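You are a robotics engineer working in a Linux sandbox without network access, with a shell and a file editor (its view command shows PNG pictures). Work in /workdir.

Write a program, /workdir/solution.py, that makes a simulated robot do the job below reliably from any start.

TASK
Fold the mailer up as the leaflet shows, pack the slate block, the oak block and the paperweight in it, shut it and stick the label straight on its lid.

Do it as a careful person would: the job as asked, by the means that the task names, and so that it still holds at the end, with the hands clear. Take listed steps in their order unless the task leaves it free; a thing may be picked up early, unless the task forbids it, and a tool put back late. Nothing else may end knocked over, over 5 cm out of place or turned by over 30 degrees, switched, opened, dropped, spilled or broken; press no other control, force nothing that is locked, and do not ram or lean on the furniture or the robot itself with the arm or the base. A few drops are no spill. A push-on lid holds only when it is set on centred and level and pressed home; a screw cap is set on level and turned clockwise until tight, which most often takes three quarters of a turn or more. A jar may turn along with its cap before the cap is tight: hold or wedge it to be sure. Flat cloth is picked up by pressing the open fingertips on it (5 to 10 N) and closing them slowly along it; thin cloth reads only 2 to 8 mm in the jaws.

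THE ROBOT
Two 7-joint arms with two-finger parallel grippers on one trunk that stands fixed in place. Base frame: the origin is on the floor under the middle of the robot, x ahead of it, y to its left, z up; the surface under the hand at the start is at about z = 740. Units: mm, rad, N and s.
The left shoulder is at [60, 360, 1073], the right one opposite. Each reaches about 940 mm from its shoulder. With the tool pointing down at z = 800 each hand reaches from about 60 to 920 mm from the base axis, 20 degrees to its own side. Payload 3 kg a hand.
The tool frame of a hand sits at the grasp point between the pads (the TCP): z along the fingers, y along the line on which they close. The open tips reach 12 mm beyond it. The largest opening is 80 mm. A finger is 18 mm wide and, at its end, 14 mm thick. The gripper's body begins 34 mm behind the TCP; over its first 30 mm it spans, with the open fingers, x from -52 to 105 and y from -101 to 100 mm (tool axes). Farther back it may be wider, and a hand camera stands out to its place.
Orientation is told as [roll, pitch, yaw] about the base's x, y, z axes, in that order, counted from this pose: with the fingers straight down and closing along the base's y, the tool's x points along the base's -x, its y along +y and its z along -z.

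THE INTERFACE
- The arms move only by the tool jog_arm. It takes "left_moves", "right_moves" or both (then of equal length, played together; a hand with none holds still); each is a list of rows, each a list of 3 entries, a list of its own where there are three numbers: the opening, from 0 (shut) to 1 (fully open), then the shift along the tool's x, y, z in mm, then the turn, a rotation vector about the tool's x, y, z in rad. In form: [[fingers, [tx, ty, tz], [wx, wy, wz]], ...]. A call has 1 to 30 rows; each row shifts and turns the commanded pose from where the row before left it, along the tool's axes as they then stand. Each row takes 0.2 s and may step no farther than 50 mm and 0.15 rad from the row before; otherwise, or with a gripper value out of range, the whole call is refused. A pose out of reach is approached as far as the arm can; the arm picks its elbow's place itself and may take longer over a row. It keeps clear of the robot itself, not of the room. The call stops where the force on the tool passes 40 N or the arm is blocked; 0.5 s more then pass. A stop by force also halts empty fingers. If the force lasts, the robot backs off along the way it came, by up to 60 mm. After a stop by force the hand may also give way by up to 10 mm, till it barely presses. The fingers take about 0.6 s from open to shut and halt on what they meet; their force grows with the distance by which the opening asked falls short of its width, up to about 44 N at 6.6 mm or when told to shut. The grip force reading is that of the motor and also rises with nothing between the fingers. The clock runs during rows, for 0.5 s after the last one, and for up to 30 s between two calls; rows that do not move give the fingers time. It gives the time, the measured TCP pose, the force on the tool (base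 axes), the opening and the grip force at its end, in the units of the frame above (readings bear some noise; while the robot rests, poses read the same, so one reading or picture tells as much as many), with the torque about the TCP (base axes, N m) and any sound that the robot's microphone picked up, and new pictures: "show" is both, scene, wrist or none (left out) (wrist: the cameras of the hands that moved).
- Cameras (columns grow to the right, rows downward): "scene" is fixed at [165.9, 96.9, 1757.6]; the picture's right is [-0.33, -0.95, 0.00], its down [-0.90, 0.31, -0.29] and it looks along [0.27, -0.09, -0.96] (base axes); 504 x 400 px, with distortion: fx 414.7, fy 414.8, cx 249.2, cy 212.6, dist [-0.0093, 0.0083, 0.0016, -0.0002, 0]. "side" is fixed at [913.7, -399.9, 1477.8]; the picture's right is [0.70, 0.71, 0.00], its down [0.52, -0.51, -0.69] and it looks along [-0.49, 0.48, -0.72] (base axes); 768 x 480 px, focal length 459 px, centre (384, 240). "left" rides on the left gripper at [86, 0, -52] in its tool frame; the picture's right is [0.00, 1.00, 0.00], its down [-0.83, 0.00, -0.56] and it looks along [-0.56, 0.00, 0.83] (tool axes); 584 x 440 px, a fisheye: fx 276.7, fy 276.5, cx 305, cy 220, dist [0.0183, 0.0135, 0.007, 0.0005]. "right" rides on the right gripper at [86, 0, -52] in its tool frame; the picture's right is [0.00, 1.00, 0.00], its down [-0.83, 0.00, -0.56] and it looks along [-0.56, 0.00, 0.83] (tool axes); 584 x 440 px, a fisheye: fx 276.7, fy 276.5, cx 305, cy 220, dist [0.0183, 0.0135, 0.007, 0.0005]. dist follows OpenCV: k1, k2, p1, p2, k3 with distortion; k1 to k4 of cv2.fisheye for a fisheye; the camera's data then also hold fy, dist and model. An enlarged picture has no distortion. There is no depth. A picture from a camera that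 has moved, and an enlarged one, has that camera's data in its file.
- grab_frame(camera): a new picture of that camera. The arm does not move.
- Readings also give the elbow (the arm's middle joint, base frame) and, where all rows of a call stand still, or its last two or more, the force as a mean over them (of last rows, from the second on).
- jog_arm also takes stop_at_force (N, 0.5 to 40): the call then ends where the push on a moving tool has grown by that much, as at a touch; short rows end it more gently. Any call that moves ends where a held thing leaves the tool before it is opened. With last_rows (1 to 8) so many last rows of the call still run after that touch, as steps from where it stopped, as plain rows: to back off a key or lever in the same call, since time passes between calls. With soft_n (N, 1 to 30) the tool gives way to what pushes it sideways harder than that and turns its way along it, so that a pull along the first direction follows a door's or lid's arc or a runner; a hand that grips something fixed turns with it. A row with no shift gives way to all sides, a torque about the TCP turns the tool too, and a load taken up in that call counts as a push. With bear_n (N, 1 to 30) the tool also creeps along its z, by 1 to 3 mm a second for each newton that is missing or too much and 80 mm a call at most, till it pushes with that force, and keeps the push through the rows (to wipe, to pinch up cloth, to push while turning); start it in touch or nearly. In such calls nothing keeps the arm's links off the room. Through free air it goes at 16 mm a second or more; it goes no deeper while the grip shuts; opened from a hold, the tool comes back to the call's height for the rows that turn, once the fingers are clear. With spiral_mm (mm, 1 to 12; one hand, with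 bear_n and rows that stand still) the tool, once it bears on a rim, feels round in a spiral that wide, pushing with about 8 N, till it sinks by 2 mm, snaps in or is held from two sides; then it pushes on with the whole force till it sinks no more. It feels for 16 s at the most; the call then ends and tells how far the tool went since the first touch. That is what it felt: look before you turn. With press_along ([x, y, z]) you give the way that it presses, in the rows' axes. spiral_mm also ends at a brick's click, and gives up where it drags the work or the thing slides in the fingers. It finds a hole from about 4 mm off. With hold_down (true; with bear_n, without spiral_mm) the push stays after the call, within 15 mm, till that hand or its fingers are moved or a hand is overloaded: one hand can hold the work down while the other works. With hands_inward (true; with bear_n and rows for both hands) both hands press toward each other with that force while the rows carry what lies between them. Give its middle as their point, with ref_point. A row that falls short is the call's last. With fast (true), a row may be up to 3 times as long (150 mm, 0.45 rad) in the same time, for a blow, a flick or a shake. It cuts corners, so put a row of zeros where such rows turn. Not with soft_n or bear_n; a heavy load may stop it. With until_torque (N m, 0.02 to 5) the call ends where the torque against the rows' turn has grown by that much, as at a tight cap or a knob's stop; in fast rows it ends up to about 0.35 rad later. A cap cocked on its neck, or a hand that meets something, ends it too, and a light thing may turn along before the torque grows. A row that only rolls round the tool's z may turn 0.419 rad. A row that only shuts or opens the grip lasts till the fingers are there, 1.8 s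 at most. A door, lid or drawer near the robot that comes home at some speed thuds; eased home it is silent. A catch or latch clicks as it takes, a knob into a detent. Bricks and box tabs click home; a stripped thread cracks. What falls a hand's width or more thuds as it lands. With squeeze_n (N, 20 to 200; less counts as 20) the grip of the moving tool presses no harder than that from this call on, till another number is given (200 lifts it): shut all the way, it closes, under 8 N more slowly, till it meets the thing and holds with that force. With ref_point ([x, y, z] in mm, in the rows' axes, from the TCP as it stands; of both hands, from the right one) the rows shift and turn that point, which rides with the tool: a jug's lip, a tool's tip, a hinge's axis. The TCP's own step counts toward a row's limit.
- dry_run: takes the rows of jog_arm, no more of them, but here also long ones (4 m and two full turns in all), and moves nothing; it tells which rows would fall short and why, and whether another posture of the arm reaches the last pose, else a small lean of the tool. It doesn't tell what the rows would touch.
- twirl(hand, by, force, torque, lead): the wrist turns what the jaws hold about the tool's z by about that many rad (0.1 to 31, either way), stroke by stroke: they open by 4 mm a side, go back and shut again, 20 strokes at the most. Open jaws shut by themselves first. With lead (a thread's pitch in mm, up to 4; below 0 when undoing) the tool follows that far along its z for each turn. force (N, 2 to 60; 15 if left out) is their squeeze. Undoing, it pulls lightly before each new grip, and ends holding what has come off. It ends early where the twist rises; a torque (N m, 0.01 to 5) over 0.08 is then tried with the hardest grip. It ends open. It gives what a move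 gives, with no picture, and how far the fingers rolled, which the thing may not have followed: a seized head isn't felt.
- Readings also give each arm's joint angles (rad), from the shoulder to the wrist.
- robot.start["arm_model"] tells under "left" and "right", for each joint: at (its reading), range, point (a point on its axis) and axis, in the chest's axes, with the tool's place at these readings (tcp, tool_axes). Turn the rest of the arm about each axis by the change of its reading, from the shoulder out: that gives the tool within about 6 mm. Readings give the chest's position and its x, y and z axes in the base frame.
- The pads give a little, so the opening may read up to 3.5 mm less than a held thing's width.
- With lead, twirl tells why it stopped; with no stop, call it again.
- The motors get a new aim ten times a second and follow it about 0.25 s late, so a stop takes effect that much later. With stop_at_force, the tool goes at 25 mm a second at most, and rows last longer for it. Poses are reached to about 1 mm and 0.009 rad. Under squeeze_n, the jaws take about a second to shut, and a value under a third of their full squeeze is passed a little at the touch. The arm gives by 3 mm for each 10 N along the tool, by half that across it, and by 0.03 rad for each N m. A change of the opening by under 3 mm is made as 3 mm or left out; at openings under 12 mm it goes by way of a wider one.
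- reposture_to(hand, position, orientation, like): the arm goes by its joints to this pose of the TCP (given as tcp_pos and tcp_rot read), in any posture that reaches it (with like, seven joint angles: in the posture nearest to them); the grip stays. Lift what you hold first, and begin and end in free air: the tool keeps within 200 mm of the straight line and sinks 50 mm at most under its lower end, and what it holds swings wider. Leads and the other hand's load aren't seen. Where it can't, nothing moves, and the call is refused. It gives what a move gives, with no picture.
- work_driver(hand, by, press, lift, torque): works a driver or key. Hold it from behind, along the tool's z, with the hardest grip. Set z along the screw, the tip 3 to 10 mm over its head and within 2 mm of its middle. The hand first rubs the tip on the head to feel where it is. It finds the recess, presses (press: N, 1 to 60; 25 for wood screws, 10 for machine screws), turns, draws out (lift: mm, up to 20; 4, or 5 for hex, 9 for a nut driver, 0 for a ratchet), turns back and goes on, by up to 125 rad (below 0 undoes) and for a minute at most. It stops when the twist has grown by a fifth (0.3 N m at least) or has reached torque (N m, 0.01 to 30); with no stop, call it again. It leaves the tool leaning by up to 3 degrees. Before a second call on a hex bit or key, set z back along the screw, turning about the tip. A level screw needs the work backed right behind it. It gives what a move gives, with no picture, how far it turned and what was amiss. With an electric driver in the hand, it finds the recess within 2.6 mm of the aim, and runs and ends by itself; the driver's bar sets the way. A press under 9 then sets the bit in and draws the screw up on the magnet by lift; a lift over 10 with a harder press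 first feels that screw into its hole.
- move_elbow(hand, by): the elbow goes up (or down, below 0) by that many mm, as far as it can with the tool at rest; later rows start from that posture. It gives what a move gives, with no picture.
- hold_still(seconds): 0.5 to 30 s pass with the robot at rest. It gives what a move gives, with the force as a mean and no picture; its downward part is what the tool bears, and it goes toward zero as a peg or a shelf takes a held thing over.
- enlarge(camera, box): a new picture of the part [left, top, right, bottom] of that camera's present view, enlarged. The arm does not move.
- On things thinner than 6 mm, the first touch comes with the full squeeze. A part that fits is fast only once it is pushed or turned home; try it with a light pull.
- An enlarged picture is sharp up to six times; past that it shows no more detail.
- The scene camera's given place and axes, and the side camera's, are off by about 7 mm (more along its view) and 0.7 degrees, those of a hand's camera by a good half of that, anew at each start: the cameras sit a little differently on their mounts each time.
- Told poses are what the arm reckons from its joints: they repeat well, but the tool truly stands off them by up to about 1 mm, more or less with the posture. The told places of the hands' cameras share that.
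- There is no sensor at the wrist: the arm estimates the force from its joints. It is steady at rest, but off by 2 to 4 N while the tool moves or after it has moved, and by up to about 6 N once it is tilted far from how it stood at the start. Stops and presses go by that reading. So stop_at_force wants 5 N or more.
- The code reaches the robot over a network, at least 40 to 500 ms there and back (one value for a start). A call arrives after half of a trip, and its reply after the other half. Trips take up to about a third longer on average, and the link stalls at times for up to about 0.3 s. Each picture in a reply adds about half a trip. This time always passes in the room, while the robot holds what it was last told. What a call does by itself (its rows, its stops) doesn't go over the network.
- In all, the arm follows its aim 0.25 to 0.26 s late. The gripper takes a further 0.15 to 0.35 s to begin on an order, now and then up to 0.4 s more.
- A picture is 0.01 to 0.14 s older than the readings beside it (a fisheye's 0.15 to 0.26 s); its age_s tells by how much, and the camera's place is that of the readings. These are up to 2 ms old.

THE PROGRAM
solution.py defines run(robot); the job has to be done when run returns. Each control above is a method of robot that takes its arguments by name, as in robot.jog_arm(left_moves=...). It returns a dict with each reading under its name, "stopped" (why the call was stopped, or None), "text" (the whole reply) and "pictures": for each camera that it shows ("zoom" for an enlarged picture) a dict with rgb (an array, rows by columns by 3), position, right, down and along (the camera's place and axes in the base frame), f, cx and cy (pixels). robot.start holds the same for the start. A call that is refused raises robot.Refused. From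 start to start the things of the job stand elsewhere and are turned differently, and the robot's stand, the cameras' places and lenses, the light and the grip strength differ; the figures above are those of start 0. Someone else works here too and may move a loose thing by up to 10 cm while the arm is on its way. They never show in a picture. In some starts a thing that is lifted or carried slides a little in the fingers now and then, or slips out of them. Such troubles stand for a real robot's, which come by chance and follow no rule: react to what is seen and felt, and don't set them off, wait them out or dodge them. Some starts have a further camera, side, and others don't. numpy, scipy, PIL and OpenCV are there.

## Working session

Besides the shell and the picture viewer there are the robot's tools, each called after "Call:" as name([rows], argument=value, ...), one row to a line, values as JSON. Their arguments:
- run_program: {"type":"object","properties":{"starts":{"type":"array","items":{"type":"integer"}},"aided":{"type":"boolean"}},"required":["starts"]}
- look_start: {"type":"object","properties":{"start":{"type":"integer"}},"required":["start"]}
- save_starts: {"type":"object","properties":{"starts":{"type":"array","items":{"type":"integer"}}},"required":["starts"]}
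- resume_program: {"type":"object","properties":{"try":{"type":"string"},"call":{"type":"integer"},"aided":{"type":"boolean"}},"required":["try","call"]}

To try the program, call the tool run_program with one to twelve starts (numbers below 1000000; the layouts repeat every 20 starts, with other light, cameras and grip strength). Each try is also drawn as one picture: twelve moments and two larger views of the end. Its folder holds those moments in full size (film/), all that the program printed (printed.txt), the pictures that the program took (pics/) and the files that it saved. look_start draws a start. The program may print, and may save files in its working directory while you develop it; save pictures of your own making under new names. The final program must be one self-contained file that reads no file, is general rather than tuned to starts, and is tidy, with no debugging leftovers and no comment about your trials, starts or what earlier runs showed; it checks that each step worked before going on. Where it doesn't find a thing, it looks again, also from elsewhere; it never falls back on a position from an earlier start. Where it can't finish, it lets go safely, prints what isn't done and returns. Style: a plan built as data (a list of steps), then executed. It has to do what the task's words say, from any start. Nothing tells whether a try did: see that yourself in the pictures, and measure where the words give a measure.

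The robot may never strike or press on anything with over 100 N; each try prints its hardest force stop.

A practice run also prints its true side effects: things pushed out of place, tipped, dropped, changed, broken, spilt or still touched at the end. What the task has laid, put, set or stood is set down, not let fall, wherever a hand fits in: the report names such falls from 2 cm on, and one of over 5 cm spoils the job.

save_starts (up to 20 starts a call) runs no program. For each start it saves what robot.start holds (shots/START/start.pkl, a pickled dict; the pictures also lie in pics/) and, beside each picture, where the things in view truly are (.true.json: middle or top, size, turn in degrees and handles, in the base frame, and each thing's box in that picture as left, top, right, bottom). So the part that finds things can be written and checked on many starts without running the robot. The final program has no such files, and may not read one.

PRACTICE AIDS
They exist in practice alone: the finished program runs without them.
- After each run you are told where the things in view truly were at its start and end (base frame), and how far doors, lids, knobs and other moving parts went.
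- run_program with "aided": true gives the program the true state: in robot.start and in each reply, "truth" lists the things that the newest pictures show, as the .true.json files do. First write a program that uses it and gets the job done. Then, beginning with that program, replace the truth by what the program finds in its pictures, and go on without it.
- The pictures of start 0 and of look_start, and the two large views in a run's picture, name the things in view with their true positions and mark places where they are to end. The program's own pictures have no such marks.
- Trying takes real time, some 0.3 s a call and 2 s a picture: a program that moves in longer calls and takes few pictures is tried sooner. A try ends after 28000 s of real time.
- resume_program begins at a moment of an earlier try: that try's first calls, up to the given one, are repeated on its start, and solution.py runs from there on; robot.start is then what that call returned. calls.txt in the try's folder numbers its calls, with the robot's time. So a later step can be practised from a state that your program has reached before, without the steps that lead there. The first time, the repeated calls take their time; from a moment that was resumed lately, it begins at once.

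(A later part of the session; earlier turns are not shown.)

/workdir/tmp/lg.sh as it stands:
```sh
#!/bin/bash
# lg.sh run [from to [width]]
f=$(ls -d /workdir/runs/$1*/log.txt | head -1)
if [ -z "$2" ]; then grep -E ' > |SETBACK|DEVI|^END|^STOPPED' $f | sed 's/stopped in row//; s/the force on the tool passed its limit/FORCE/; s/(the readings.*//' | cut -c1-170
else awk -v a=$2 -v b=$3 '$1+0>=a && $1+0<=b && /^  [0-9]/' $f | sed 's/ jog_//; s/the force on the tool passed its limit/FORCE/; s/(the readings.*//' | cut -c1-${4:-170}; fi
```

```bash
cd /workdir
for s in 125 126; do echo "=== $s"; tmp/lg.sh 090_start$s | cut -c1-200 | tail -40; done
```

```text
=== 125
24 t=32 (542,164,-99) [] > loosen the front wall  1,l,r,0 m=25 (1r 0s)
52 t=103 (542,164,-99) [F=7] > raise the front wall  1,l,r,0,1 m=25 (1r 0s)
78 t=157 (542,165,-99) [F=82] > raise the back wall  1,l,r m=15 (3r 1s)
126 t=252 (537,167,-99) [F=82 B=79 L=4] > move the oak block aside ['(630,-200,0)'] r,270,60.0 m=17 (62r 12s)
144 t=292 (536,167,-99) [F=82 B=79 L=4] > move the paperweight aside ['(755,-200,0)'] r,0,60.0 m=24 (5r 2s)
166 t=327 (536,167,-99) [F=82 B=79 L=4] > slide the mailer (505,85,-90) 1,l m=25 (4r 1s)
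180 t=350 (507,85,-90) [F=82 B=78] > fold the right ears in  1,l,r m=22 (3r 1s)
218 t=425 (507,85,-90) [F=82 B=65 rFe=87 rBe=87] > slide the mailer (445,85,-90) 1,l m=25 (19r 9s)
232 t=455 (444,85,-90) [F=82 B=65 rFe=87 rBe=87] > raise the right side  1,l,r m=12 (2r 1s)
254 t=497 (444,85,-90) [F=82 B=66 rFe=87 rBe=87 rO=38] > roll the right side in  1,l,r m=25 (2r 1s)
   SETBACK call 270 step 10C:  1 (right hand): FORCE at 40 N 
286 t=557 (438,84,-90) ERR[0.9, -3.3],-0.2 [F=82 B=83 L=4 rFe=87 rBe=87 rO=90 rI=60] > roll the right side in  1,l,r m=15 (2r 1s)
   SETBACK call 298 step 8M:  9 (right hand): FORCE at 48 N 
314 t=608 (433,85,-90) [F=82 B=80 rFe=87 rBe=87 rO=90 rI=49] > roll the right side in  1,l,r m=5 (2r 1s)
   SETBACK call 326 step 8M:  9 (right hand): FORCE at 52 N 
342 t=660 (429,85,-90) [F=82 B=81 rFe=87 rBe=87 rO=90 rI=49] > slide the mailer (475,115,-90) -1,l m=25 (7r 4s)
359 t=691 (474,115,-90) [F=82 B=79 rFe=87 rBe=87 rO=90 rI=49] > roll the right side in  1,l,r m=25 (1r 0s)
   SETBACK call 371 step 8M:  9 (right hand): FORCE at 49 N 
393 t=748 (475,114,-89) [F=82 B=81 rFe=87 rBe=87 rO=90 rI=48] > roll the right side in  1,l,r m=15 (2r 1s)
   SETBACK call 404 step 8M:  9 (right hand): FORCE at 48 N 
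426 t=803 (471,115,-89) [F=82 B=81 rFe=87 rBe=87 rO=90 rI=47] > slide the mailer (505,85,-90) -1,l m=25 (11r 4s)
443 t=833 (505,84,-89) [F=82 B=80 rFe=87 rBe=87 rO=90 rI=47] > roll the right side in  1,l,r m=25 (1r 0s)
   SETBACK call 453 step 8M:  9 (right hand): FORCE at 54 N 
473 t=884 (505,83,-89) [F=82 B=81 rFe=87 rBe=87 rO=90 rI=50] > roll the right side in  1,l,r m=15 (2r 1s)
   SETBACK call 483 step 8M:  9 (right hand): FORCE at 48 N 
503 t=935 (505,83,-88) [F=82 B=81 rFe=87 rBe=87 rO=90 rI=49] > roll the right side in  1,l,r m=5 (10r 4s)
=== 126
22 t=33 (562,140,-55) [] > loosen the front wall  1,l,r,0 m=25 (1r 0s)
49 t=102 (561,140,-55) [F=14] > raise the front wall  1,l,r,0,1 m=25 (1r 0s)
74 t=158 (562,141,-54) [F=82] > move the slate block aside ['(705,-195,0)'] r,180,60.0 m=24 (9r 6s)
94 t=197 (562,141,-54) [F=82] > slide the mailer (460,-5,-90) -1,r m=24 (2r 1s)
109 t=223 (459,-5,-90) [F=82] > raise the back wall  -1,r,l m=20 (1r 1s)
159 t=324 (455,-6,-90) [F=82 B=78 L=3] > slide the mailer (475,70,-90) -1,r m=25 (15r 7s)
173 t=355 (474,71,-90) [F=82 B=76 L=4] > fold the right ears in  1,l,r m=25 (3r 1s)
211 t=434 (474,71,-89) [F=82 B=63 L=3 rFe=87 rBe=87] > raise the right side  1,l,r m=16 (4r 1s)
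234 t=480 (473,71,-90) [F=82 B=64 rFe=87 rBe=87 rO=38] > roll the right side in  1,l,r m=25 (2r 1s)
   SETBACK call 252 step 10C:  3 (right hand): FORCE at 40 N 
273 t=553 (473,70,-90) [F=82 B=88 rFe=87 rBe=87 rO=90 rI=60] > roll the right side in  1,l,r m=15 (2r 1s)
   SETBACK call 358 step 10C: the tab of the inner wall did not click home
379 t=750 (482,70,-90) [F=82 B=91 rFe=87 rBe=87 rO=90 rT=90 rI=60] > roll the right side in  1,l,r m=5 (2r 1s)
   SETBACK call 464 step 12C: the tab of the inner wall did not click home
485 t=944 (490,70,-90) [F=82 B=90 rFe=87 rBe=87 rO=90 rT=90 rI=60] > slide the mailer (445,40,-90) -1,r m=25 (9r 4s)
500 t=975 (441,43,-90) [F=82 B=91 rFe=87 rBe=87 rO=90 rT=90 rI=60] > roll the right side in  1,l,r m=21 (1r 0s)
   SETBACK call 582 step 12C: the tab of the inner wall did not click home
603 t=1163 (450,43,-90) ERR[0.3, 2.2],-0.1 [F=82 B=91 rFe=87 rBe=87 rO=90 rT=90 rI=60] > roll the right side in  1,l,r m=-5 (8r 5s)
   SETBACK call 685 step 12C: the tab of the inner wall did not click home
706 t=1358 (458,42,-90) ERR[0.7, 2.5],0.2 [F=82 B=91 rFe=87 rBe=87 rO=90 rT=90 rI=60] > slide the mailer (445,100,-90) -1,r m=25 (10r 6s)
721 t=1391 (443,101,-90) ERR[0.3, 3.4],0.1 [F=82 B=91 rFe=87 rBe=87 rO=90 rT=90 rI=60] > roll the right side in  1,l,r m=15 (1r 1s)
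   SETBACK call 805 step 12C: the tab of the inner wall did not click home
   DEVIATES 816 jog_arm left from [-0.45, 0.03, 0.9, 2.39, -0.01, 0.76, -1.11] model [-0.44, -0.12, 0.88, 2.33, 0.14, 0.92, -1.22] real [0.21, -0.08, 0.23, 2.33, 0.04, 0.
827 t=1588 (454,100,-89) ERR[0.7, 3.3],0.7 [F=82 B=92 rFe=87 rBe=87 rO=90 rT=90 rI=60] > slide the mailer (505,40,-90) -1,r m=25 (11r 7s)
847 t=1632 (499,40,-91) [F=82 B=89 rFe=87 rBe=87 rO=90 rT=90 rI=60] > roll the right side in  1,l,r m=15 (1r 1s)
   SETBACK call 930 step 12C: the tab of the inner wall did not click home
951 t=1825 (506,40,-90) [F=82 B=90 rFe=87 rBe=87 rO=90 rT=90 rI=60] > roll the right side in  1,l,r m=5 (2r 1s)
```

```bash
cd /workdir; for s in 132 134; do echo "=== $s"; tmp/lg.sh 090_start$s | cut -c1-200 | tail -12; done; cat tmp/lg.sh
```

```text
=== 132
24 t=39 (484,141,-129) [] > loosen the front wall  1,l,r,0 m=25 (1r 0s)
54 t=117 (483,143,-128) [F=9] > raise the front wall  1,l,r,0,1 m=25 (1r 0s)
84 t=185 (483,142,-128) [F=82] > move the slate block aside ['(780,-245,0)'] r,0,60.0 m=24 (7r 6s)
107 t=232 (483,142,-128) [F=82] > move the oak block aside ['(605,-220,0)'] r,0,60.0 m=24 (3r 1s)
130 t=273 (483,142,-128) [F=82] > slide the mailer (460,-5,-90) 1,l m=23 (2r 1s)
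145 t=302 (460,-5,-90) [F=82] > raise the back wall  1,l,r m=20 (1r 1s)
188 t=399 (454,-3,-91) [F=82 B=80] > slide the mailer (475,70,-90) 1,l m=25 (15r 7s)
202 t=432 (475,70,-90) [F=82 B=78 L=3] > fold the right ears in  1,l,r m=25 (3r 1s)
240 t=517 (475,70,-90) [F=82 B=65 rFe=87 rBe=87] > raise the right side  1,l,r m=15 (4r 1s)
263 t=568 (476,71,-90) [F=82 B=66 rFe=87 rBe=87 rO=38] > roll the right side in  1,l,r m=25 (2r 1s)
   SETBACK call 276 step 10C:  1 (right hand): FORCE at 40 N 
290 t=629 (398,-286,1) [F=82 B=70 K=5 rFe=87 rBe=42 rO=90 rT=10 lFe=-3 lLw=3] > slide the mailer (475,70,-90) -1,r m=-50 (9r 4s)
=== 134
163 t=321 (536,121,-90) [F=82 B=76 L=3] > fold the right ears in  1,l,r m=25 (3r 1s)
200 t=393 (536,121,-90) [F=82 B=64 rFe=87 rBe=87] > raise the right side  1,l,r m=16 (4r 2s)
223 t=436 (537,121,-89) [F=82 B=64 K=3 rFe=87 rBe=87 rO=37] > roll the right side in  1,l,r m=25 (2r 1s)
276 t=531 (538,121,-89) [F=89 B=89 rI=90] > slide the mailer (460,80,-78) -1,r m=25 (39r 12s)
291 t=567 (461,80,-78) [F=89 B=89 rI=90] > fold the left ears in  -1,r,l m=23 (3r 1s)
329 t=639 (462,81,-78) [F=89 B=89 rI=90 lFe=87 lBe=87] > raise the left side  -1,r,l m=11 (4r 1s)
   SETBACK call 336 step 7R:  9 (left hand): FORCE at 40 N 
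350 t=677 (463,81,-77) ERR[0.5, 2.0],0.8 [F=89 B=89 rI=90 lFe=87 lBe=87] > slide the mailer (520,80,-102) -1,r m=25 (22r 5s)
364 t=704 (522,80,-102) [F=89 B=89 rI=90 lFe=87 lBe=87] > raise the left side  -1,r,l m=12 (2r 1s)
393 t=754 (522,80,-102) [F=89 B=89 rI=90 lFe=87 lBe=87 lO=37] > roll the left side in  -1,r,l m=25 (2r 1s)
433 t=827 (523,80,-101) [F=89 B=89 rI=90 lI=90] > slide the mailer (460,80,-90) -1,r m=25 (1803r 136s)
448 t=878 (461,80,-90) [F=89 B=89 rI=90 lI=90] > pack the slate block  r,180,60.0 m=15 (47r 7s)
#!/bin/bash
# lg.sh run [from to [width]]
f=$(ls -d /workdir/runs/$1*/log.txt | head -1)
if [ -z "$2" ]; then grep -E ' > |SETBACK|DEVI|^END|^STOPPED' $f | sed 's/stopped in row//; s/the force on the tool passed its limit/FORCE/; s/(the readings.*//' | cut -c1-170
else awk -v a=$2 -v b=$3 '$1+0>=a && $1+0<=b && /^  [0-9]/' $f | sed 's/ jog_//; s/the force on the tool passed its limit/FORCE/; s/(the readings.*//' | cut -c1-${4:-170}; fi
```

```bash
cd /workdir; echo 125; tmp/lg.sh 090_start125 255 300 230; echo 126; tmp/lg.sh 090_start126 240 256 230;  echo 132; tmp/lg.sh 090_start132 268 290 230
```

```text
125
  255 1R repo t=502 [] m[444, 85, 741],-90,0 l[2,-2,-2]w80 r[0,-2,0]w80
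  256 1R repo t=503 [B=66] m[444, 85, 741],-90,0 l[0,-2,-1]w80 r[0,-2,1]w80
  257 1R repo t=505 [B=66 rBe=86] m[444, 85, 741],-90,0 l[1,-3,1]w80 r[0,-1,1]w80
  258 1R t=507 [B=66 rBe=86 F=82] m[444, 85, 741],-90,0 l[0,-1,-2]w70@[-44.4,143.8,230.9] r[0,-1,1]w80
  259 2M t=508 [B=66 rBe=86 F=82] m[444, 85, 741],-90,0 l[1,-3,-1]w70@[-44.2,137.0,191.4] r[0,-1,1]w80
  260 3M t=510 [K=13 L=4 B=66 rBe=86 F=82] m[449, 85, 746],-90,5 l[0,-2,-2]w2@[-44.6,131.9,191.8] r[0,-1,1]w80
  261 5M t=512 [B=86 F=82 rBe=86] m[440, 85, 742],-90,0 l[0,0,-4]w2@[-44.8,61.2,208.9] r[0,-1,2]w80
  262 6R repo t=514 [B=86 F=82 rBe=86] m[440, 85, 742],-90,0 l[0,-1,-4]w2 r[0,-2,1]w80
  263 6R repo t=516 [B=86 F=82 rBe=86] m[440, 85, 742],-90,0 l[0,-1,-4]w2 r[0,-2,0]w80
  264 6R t=519 [rO=36 rFe=94 B=86 rBe=86] m[439, 85, 742],-90,0 l[-1,-1,-2]w2 r[2,-1,0]w52@[263.4,-17.7,61.1]
  265 7M t=524 [rI=13 rT=34 rFe=94 rO=90 rBe=90 F=82] m[439, 86, 742],-90,0 l[-1,-3,-2]w2 r[0,0,0]w52@[95.0,-17.9,110.0]
  266 8M t=527 [rI=40 rFe=93 rT=86 rO=90 rBe=90 F=82 B=86] m[439, 85, 741],-90,0 l[0,0,-4]w2 r[1,-2,-3]w52@[73.9,-17.4,53.3]
  267 9M t=529 [rFe=91 rI=75 rO=90 rT=89 rBe=89 F=83] m[440, 85, 742],-90,0 l[1,-2,-1]w2 r[1,-3,1]w21@[84.6,-18.9,41.2]
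  268 10C t=531 [rI=110 rT=71 F=83] m[440, 85, 742],-90,0 l[0,-2,-1]w2 r[2,-1,-7]w9@[90.1,-18.1,42.1]
  269 10C t=533 [rI=109 rT=70 F=83] m[441, 85, 742],-90,0 l[0,-2,0]w2 r[3,1,-13]w12@[89.5,-19.3,38.0]
  270 10C t=534 [rI=109 rT=71 F=83] m[441, 85, 742],-90,0 l[2,-1,-2]w2 r[0,-2,1]w9@[90.6,-19.2,37.8]
  271 10C t=535 [rI=109 rT=71 F=83] m[441, 85, 742],-90,0 l[1,-1,-2]w10@[-44.8,59.4,209.1] r[0,-2,1]w9
  272 10C t=537 [rI=109 rT=71 F=83 B=86] m[441, 85, 742],-90,0 l[0,0,-2]w10@[-45.1,60.6,269.3] r[0,-2,1]w9
  273 10C t=538 [rI=109 rT=71 F=83 B=86] m[441, 85, 742],-90,0 l[0,0,-2]w10@[-44.9,61.1,300.1] r[0,-2,1]w9
  274 10C t=539 [rI=109 rT=70 F=83 B=86] m[441, 85, 741],-90,0 l[0,-1,-2]w10 r[0,-2,0]w17@[90.5,-19.2,38.0]
  275 10C t=541 [rT=70 rI=109 F=83 B=86] m[441, 85, 741],-90,0 l[0,-1,-2]w10 r[1,-1,0]w17@[90.2,-19.7,98.1]
  276 10C t=544 [rT=70 rI=109 B=86] m[441, 85, 741],-90,0 l[0,-1,-3]w10 r[0,-3,1]w17@[91.0,-18.5,300.5]
  277 1R repo t=545 [rT=70 rI=109 F=83] m[441, 85, 741],-90,0 l[1,-1,-2]w10 r[1,-1,0]w17
  278 1R repo t=547 [rT=70 rI=109 F=83] m[441, 85, 741],-90,0 l[0,-2,-1]w10 r[1,-2,0]w17
  279 1R repo t=548 [rT=70 rI=109 F=83] m[441, 85, 741],-90,0 l[0,0,-2]w10 r[1,-2,1]w17
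  280 1R t=550 [rT=70 rI=109 F=83] m[441, 85, 741],-90,0 l[0,0,-2]w80@[-234.8,-11.1,320.5] r[1,-2,1]w17
  281 1R repo t=553 [rT=70 rI=109] m[441, 85, 741],-90,0 l[0,-2,-1]w80 r[-1,-2,1]w17
  282 1R repo t=555 [] m[441, 85, 741],-90,0 l[1,-2,0]w80 r[1,-4,-1]w17
  283 1R t=557 [] m[441, 85, 741],-90,0 l[1,-2,0]w80 r[1,-4,-1]w80@[374.9,-10.7,320.4]
  287 1R repo t=562 [] m[441, 85, 741],-90,0 l[1,-2,1]w80 r[1,-3,-2]w80
  288 1R repo t=563 [B=86] m[441, 85, 741],-90,0 l[1,-2,-1]w80 r[1,-4,0]w80
  289 1R repo t=565 [B=86 rT=70 F=83 rBe=90] m[441, 85, 741],-90,0 l[-1,-2,-2]w80 r[2,-3,0]w80
  290 1R t=567 [B=86 rT=70 F=83 rI=109] m[441, 85, 741],-90,0 l[-1,0,0]w70@[-43.7,72.7,249.1] r[2,-2,0]w80
  291 2M t=568 [B=86 rT=70 F=83 rI=109] m[441, 85, 741],-90,0 l[-1,-2,-1]w70@[-43.8,73.0,208.4] r[2,-2,0]w80
  292 3M t=569 [K=5 B=86 rT=70 F=83 rBe=90] m[447, 85, 743],-90,2 l[-1,-3,-1]w2@[-43.9,67.1,208.8] r[2,-2,0]w80
  293 5M t=571 [B=86 rT=70 F=83 rBe=90] m[436, 85, 742],-90,0 l[-2,-3,-1]w2@[-44.0,59.4,209.5] r[1,-2,0]w80
  294 6R repo t=573 [B=86 rT=70 F=83 rBe=90] m[435, 85, 742],-90,0 l[-1,-2,-1]w2 r[0,-3,1]w80
  295 6R repo t=575 [B=86 rT=70 F=83 rBe=90] m[434, 85, 742],-90,0 l[0,-1,-1]w2 r[1,-1,1]w80
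  296 6R t=578 [rT=70 B=86 rI=107] m[434, 85, 742],-90,0 l[0,-2,0]w2 r[1,-1,2]w52@[263.8,-19.3,61.1]
  297 7M t=583 [rI=64 rT=47 rFe=87 rO=51 rBe=86 F=83] m[434, 85, 742],-90,0 l[-1,-3,-1]w2 r[2,0,0]w52@[94.3,-18.5,109.5]
  298 8M t=585 [rI=60 rFe=97 rT=58 rBe=86 rO=52 F=83 B=86] m[433, 86, 742],-90,0 l[-1,-2,-2]w2 r[0,0,-3]w52@[72.4,-14.9,82.7]
  299 8M t=587 [rI=61 rFe=94 rBe=86 rT=57 rO=49 F=83 B=86] m[433, 86, 742],-90,0 l[-2,-2,-2]w2 r[2,0,1]w60@[72.7,-15.1,82.7]
  300 8M t=588 [rI=61 rT=49 rFe=94 rBe=86 rO=49 F=83] m[433, 85, 742],-90,0 l[-1,-2,-2]w2 r[0,-2,1]w60@[77.5,-16.6,140.7]
126
  240 6R repo t=497 [B=86 F=82 rBe=86] m[470, 71, 742],-90,0 l[0,3,-4]w3 r[-1,-1,0]w80
  241 6R t=500 [rO=36 rFe=94 B=87 rBe=86] m[470, 71, 742],-90,0 l[-2,2,-5]w3 r[-2,0,0]w52@[264.1,-17.1,61.4]
  242 7M t=505 [rI=13 rT=34 rFe=94 rO=90 rBe=90 F=82] m[469, 72, 742],-90,0 l[-2,-1,-4]w3 r[-1,1,1]w52@[95.6,-17.1,110.0]
  243 8M t=508 [rI=41 rFe=94 rT=85 rO=90 rBe=90 F=82 B=86] m[469, 72, 741],-90,0 l[-2,1,-4]w3 r[-1,-3,-1]w52@[75.5,-17.2,54.1]
  244 9M t=511 [rFe=90 rI=76 rO=89 rT=88 rBe=89 F=83] m[469, 71, 741],-90,0 l[-1,0,-4]w3 r[-1,-2,2]w21@[85.2,-17.6,41.6]
  245 10C t=513 [rI=110 rT=70 F=83] m[470, 71, 741],-90,0 l[-1,1,-4]w3 r[-1,-1,-4]w9@[90.8,-17.6,41.9]
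  246 10C t=515 [rI=104 rT=71 F=83] m[469, 70, 741],-89,0 l[-1,3,-2]w3 r[2,0,-11]w13@[88.5,-18.8,37.9]
  247 10C t=517 [rI=109 rT=70 F=83] m[470, 70, 741],-89,0 l[-1,2,-2]w3 r[2,2,-12]w10@[89.7,-19.8,38.0]
  248 10C t=519 [rI=109 rT=70 F=83] m[470, 70, 741],-89,0 l[-1,2,-2]w3 r[2,4,-14]w10@[89.5,-19.6,38.0]
  249 10C t=520 [rI=109 rT=70 F=83] m[470, 71, 741],-89,0 l[-2,1,-1]w3 r[4,3,-18]w10@[90.4,-19.5,38.0]
  250 10C t=521 [rI=109 rT=70 F=83] m[470, 71, 741],-89,0 l[-1,0,-2]w3 r[5,5,-22]w10@[90.3,-19.4,38.0]
  251 10C t=522 [rI=109 rT=69 F=83] m[470, 71, 741],-89,0 l[-1,0,-2]w3 r[3,5,-25]w10@[90.3,-19.3,38.0]
  252 10C t=524 [rI=95 rT=84 F=86] m[471, 71, 741],-90,0 l[0,0,0]w3 r[1,0,-1]w12@[89.6,-18.3,36.6] NOTE heard: click
  253 10C t=526 [rI=95 rT=84 F=88] m[471, 71, 741],-90,0 l[0,0,0]w3 r[1,0,-2]w20@[89.3,-18.2,36.5]
  254 10C t=528 [rT=84 rI=95 F=88] m[472, 71, 742],-90,0 l[0,0,0]w3 r[-1,-1,2]w20@[89.8,-19.6,95.8]
  255 10C t=530 [B=88 rT=84 F=88 rI=95] m[472, 71, 742],-90,0 l[0,1,-1]w3 r[-2,-1,3]w20@[88.9,-19.2,258.5] NOTE right hand out of reach, approached as far as the arm can: row 8 (row 8: the arm would meet the other arm; short by 18
  256 10C t=531 [B=88 rT=84 F=88 rI=95] m[472, 71, 742],-90,0 l[0,1,0]w3 r[-2,-1,3]w28@[88.9,-19.1,258.3]
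132
  268 5M t=583 [B=86 F=82 rBe=86] m[470, 70, 742],-89,0 l[0,1,0]w3@[-44.8,63.1,209.3] r[-2,0,-1]w80
  269 6R repo t=586 [B=86 F=82 rBe=86] m[470, 71, 742],-89,0 l[0,1,-1]w3 r[0,0,-2]w80
  270 6R t=589 [rO=36 rFe=94 B=86 rBe=86] m[470, 71, 742],-89,0 l[0,1,0]w3 r[-1,0,-2]w52@[263.7,-18.9,61.7]
  271 7M t=594 [rI=12 rT=33 rFe=94 rO=90 rBe=90 F=82] m[472, 72, 742],-90,0 l[0,0,-2]w3 r[0,2,-1]w52@[95.7,-17.7,110.3]
  272 8M t=597 [rI=41 rT=85 rFe=94 rO=90 rBe=90 F=82 B=86] m[471, 71, 742],-90,0 l[0,1,1]w3 r[-1,-2,-4]w52@[74.2,-16.3,53.8]
  273 9M t=600 [rFe=91 rI=77 rO=90 rT=88 rBe=90 F=83] m[472, 71, 742],-90,0 l[-1,0,0]w3 r[0,-1,-2]w21@[85.1,-18.0,41.0]
  274 10C t=602 [rI=111 rT=69 F=83] m[473, 71, 742],-90,0 l[0,-1,-2]w3 r[-2,-1,-6]w9@[89.7,-17.5,41.9]
  275 10C t=604 [rI=108 rT=70 F=83] m[473, 70, 741],-89,0 l[0,1,-1]w3 r[1,1,-14]w12@[88.9,-19.7,37.8]
  276 10C t=605 [rI=112 rT=68 F=83] m[473, 71, 742],-90,0 l[0,0,0]w3 r[-1,0,-2]w9@[90.5,-18.0,38.2]
  277 10C t=607 [rI=112 rT=68 F=83] m[473, 71, 741],-90,0 l[0,0,0]w11@[-44.6,59.2,209.3] r[-1,0,-2]w9
  278 10C t=609 [rI=112 rT=68 F=83 B=87] m[473, 71, 742],-90,0 l[0,0,0]w11@[-44.3,60.9,269.3] r[-1,0,-3]w9
  279 10C t=610 [rI=112 rT=68 F=83 B=87] m[473, 71, 742],-90,0 l[0,0,1]w11@[-44.3,60.5,300.5] r[-1,-1,-1]w9
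  280 10C t=612 [rI=101 rT=69 F=83 B=83] m[473, 67, 741],-89,0 l[0,0,1]w11 r[-1,-1,-2]w17@[86.2,-19.5,38.2]
  281 10C t=614 [rI=100 rT=69 F=83 B=83] m[461, 62, 779],-89,20 l[0,0,0]w11 r[-1,-1,0]w17@[81.4,-7.9,97.7]
  282 10C t=617 [rI=101 rT=69 F=81 B=81] m[438, 55, 966],-83,40 l[0,-1,0]w11 r[-2,0,-1]w17@[75.6,7.8,299.7]
  283 1R repo t=620 [rI=101 rT=69 F=81 B=81] m[438, 55, 966],-83,40 l[0,1,0]w11 r[-1,0,-1]w17
  284 1R t=622 [rI=101 rT=69 F=81 B=81] m[438, 55, 966],-83,40 l[0,0,0]w80@[-264.2,24.5,320.2] r[-2,-1,0]w17
  285 1R repo t=624 [rI=101 rT=69 F=81 B=81] m[405, -116, 997],-44,33 l[1,0,0]w80 r[-1,-2,0]w17
  286 1R repo t=627 [rI=101 rT=69 F=81 B=81] m[360, -265, 985],-8,21 l[1,0,-1]w80 r[-1,-2,-1]w17
  287 1R t=629 [rI=66 rT=47 rBe=86 rFe=87 F=81 B=71] m[399, -285, 741],1,0 l[1,0,0]w80 r[-1,-1,-1]w80@[30.8,-5.4,319.8] NOTE heard: thud
```

```bash
cd /workdir; tmp/lg.sh 090_start134 449 470 200; tail -8 runs/090_start134/log.txt | cut -c1-250
```

```text
  449 1R repo t=890 [lI=87] m[460, 81, 741],-90,0 l[-2,-2,-2]w80 r[2,1,1]w80
  450 1R t=892 [lT=92 rI=88] m[460, 81, 741],-90,0 l[-1,-1,-2]w80 r[0,0,0]w58@[234.8,234.7,140.2]
  452 3M t=894 [rI=88 lT=92 B=89] m[460, 81, 741],-90,0 l[-1,0,-2]w80 r[1,1,0]w58@[235.3,232.7,45.9]
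  453 4M t=896 [rI=88 lT=92 B=89] m[460, 81, 741],-90,0 l[-1,0,-2]w80 r[1,1,0]w58@[235.2,232.8,17.0]
  454 5M t=898 [rI=88 lT=92 B=89] m[460, 81, 741],-90,0 l[-1,0,-2]w80 r[1,1,0]w34@[235.2,232.7,17.1]
  455 8M t=899 [rI=88 lT=92 B=89] m[460, 81, 741],-90,0 l[-1,0,-2]w80 r[0,0,3]w34@[235.5,232.1,59.6]
  456 10M t=902 [rI=88 F=89 B=89] m[460, 81, 741],-90,0 l[-1,0,-2]w80 r[1,1,3]w34@[201.0,-58.8,104.1]
  457 13M t=906 [lI=87 F=89 B=89] m[460, 81, 741],-90,0 l[0,-1,-1]w80 r[1,2,1]w34@[-38.4,-5.8,103.5]
  458 14M t=909 [lI=87 F=89 B=89 rI=88] m[460, 81, 741],-90,0 l[0,-1,-1]w80 r[2,1,2]w34@[-38.5,-5.1,43.0]
  459 15T t=911 [lI=87 F=89 B=89 rI=88] m[460, 81, 741],-90,0 l[0,0,-2]w80 r[1,1,3]w34@[-39.0,-5.1,36.3]
  460 17M t=912 [lI=88 F=89 B=89 rI=88] m[460, 81, 741],-90,0 l[0,0,-2]w80 r[1,1,3]w34@[-38.1,-4.7,37.5]
  461 18M t=913 [lI=88 F=89 B=89 rI=88] m[460, 81, 741],-90,0 l[0,-1,-2]w80 r[0,1,2]w39@[-38.0,-4.6,37.6]
  462 19M t=914 [lI=88 F=89 B=89] m[460, 81, 741],-90,0 l[-1,0,-2]w80 r[0,-1,3]w39@[-38.7,-5.1,110.8]
  463 22R t=916 [rT=91 lI=88 F=89] m[460, 81, 741],-90,0 l[0,0,0]w80 r[1,0,2]w39@[-38.7,-4.6,299.4]
  464 22R repo t=919 [lT=92 rI=88] m[460, 81, 741],-90,0 l[-1,-1,1]w80 r[1,1,2]w39
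  465 22R repo t=921 [lT=92 lO=90 lFe=89] m[460, 81, 741],-90,0 l[0,-1,0]w80 r[0,-2,2]w39
  466 22R t=923 [lT=92 lO=90 lFe=89] m[460, 81, 741],-90,0 l[0,-1,0]w80 r[0,0,2]w80@[371.1,-30.4,319.6]
  460 17M jog_ t=912 [lI=88 F=89 B=89 rI=88] m[460, 81, 741],-90,0 l[0,0,-2]w80 r[1,1,3]w34@[-38.1,-4.7,37.5]
  461 18M jog_ t=913 [lI=88 F=89 B=89 rI=88] m[460, 81, 741],-90,0 l[0,-1,-2]w80 r[0,1,2]w39@[-38.0,-4.6,37.6]
  462 19M jog_ t=914 [lI=88 F=89 B=89] m[460, 81, 741],-90,0 l[-1,0,-2]w80 r[0,-1,3]w39@[-38.7,-5.1,110.8]
  463 22R jog_ t=916 [rT=91 lI=88 F=89] m[460, 81, 741],-90,0 l[0,0,0]w80 r[1,0,2]w39@[-38.7,-4.6,299.4]
  464 22R repo t=919 [lT=92 rI=88] m[460, 81, 741],-90,0 l[-1,-1,1]w80 r[1,1,2]w39
  465 22R repo t=921 [lT=92 lO=90 lFe=89] m[460, 81, 741],-90,0 l[0,-1,0]w80 r[0,-2,2]w39
  466 22R jog_ t=923 [lT=92 lO=90 lFe=89] m[460, 81, 741],-90,0 l[0,-1,0]w80 r[0,0,2]w80@[371.1,-30.4,319.6]
   look 21 {'s': '(962,247,4)', 'o': '(605,-195,0)', 'p': '(687,32,82)'} feeder (429,491,-124) filled 3300 label None {'s': '(456,118,0)', 'o': '(605,-195,-180)', 'p': '(684,31,82)', 'l': '(430,490,-124)'}
54-grab_frame replies have no readings. Each run reply costs ~2.5k tokens a start: keep prints out (log.txt in the run folder; grep '>' for the tasks).
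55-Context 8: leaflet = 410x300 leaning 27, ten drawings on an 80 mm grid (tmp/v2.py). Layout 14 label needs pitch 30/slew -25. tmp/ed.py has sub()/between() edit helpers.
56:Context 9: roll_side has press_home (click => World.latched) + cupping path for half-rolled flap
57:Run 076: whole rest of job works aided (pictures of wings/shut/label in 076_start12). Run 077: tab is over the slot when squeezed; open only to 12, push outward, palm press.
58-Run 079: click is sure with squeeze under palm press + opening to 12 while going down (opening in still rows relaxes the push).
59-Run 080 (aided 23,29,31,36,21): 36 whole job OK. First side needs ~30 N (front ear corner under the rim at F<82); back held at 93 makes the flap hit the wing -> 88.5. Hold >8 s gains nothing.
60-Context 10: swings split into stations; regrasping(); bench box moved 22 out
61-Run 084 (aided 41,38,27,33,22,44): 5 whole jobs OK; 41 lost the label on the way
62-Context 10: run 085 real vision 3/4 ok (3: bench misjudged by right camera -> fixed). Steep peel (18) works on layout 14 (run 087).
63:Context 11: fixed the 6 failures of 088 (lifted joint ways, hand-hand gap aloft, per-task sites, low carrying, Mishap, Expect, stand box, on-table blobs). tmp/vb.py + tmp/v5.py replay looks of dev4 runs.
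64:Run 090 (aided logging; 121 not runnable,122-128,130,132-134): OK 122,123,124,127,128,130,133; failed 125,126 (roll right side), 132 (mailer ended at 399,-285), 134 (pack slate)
```

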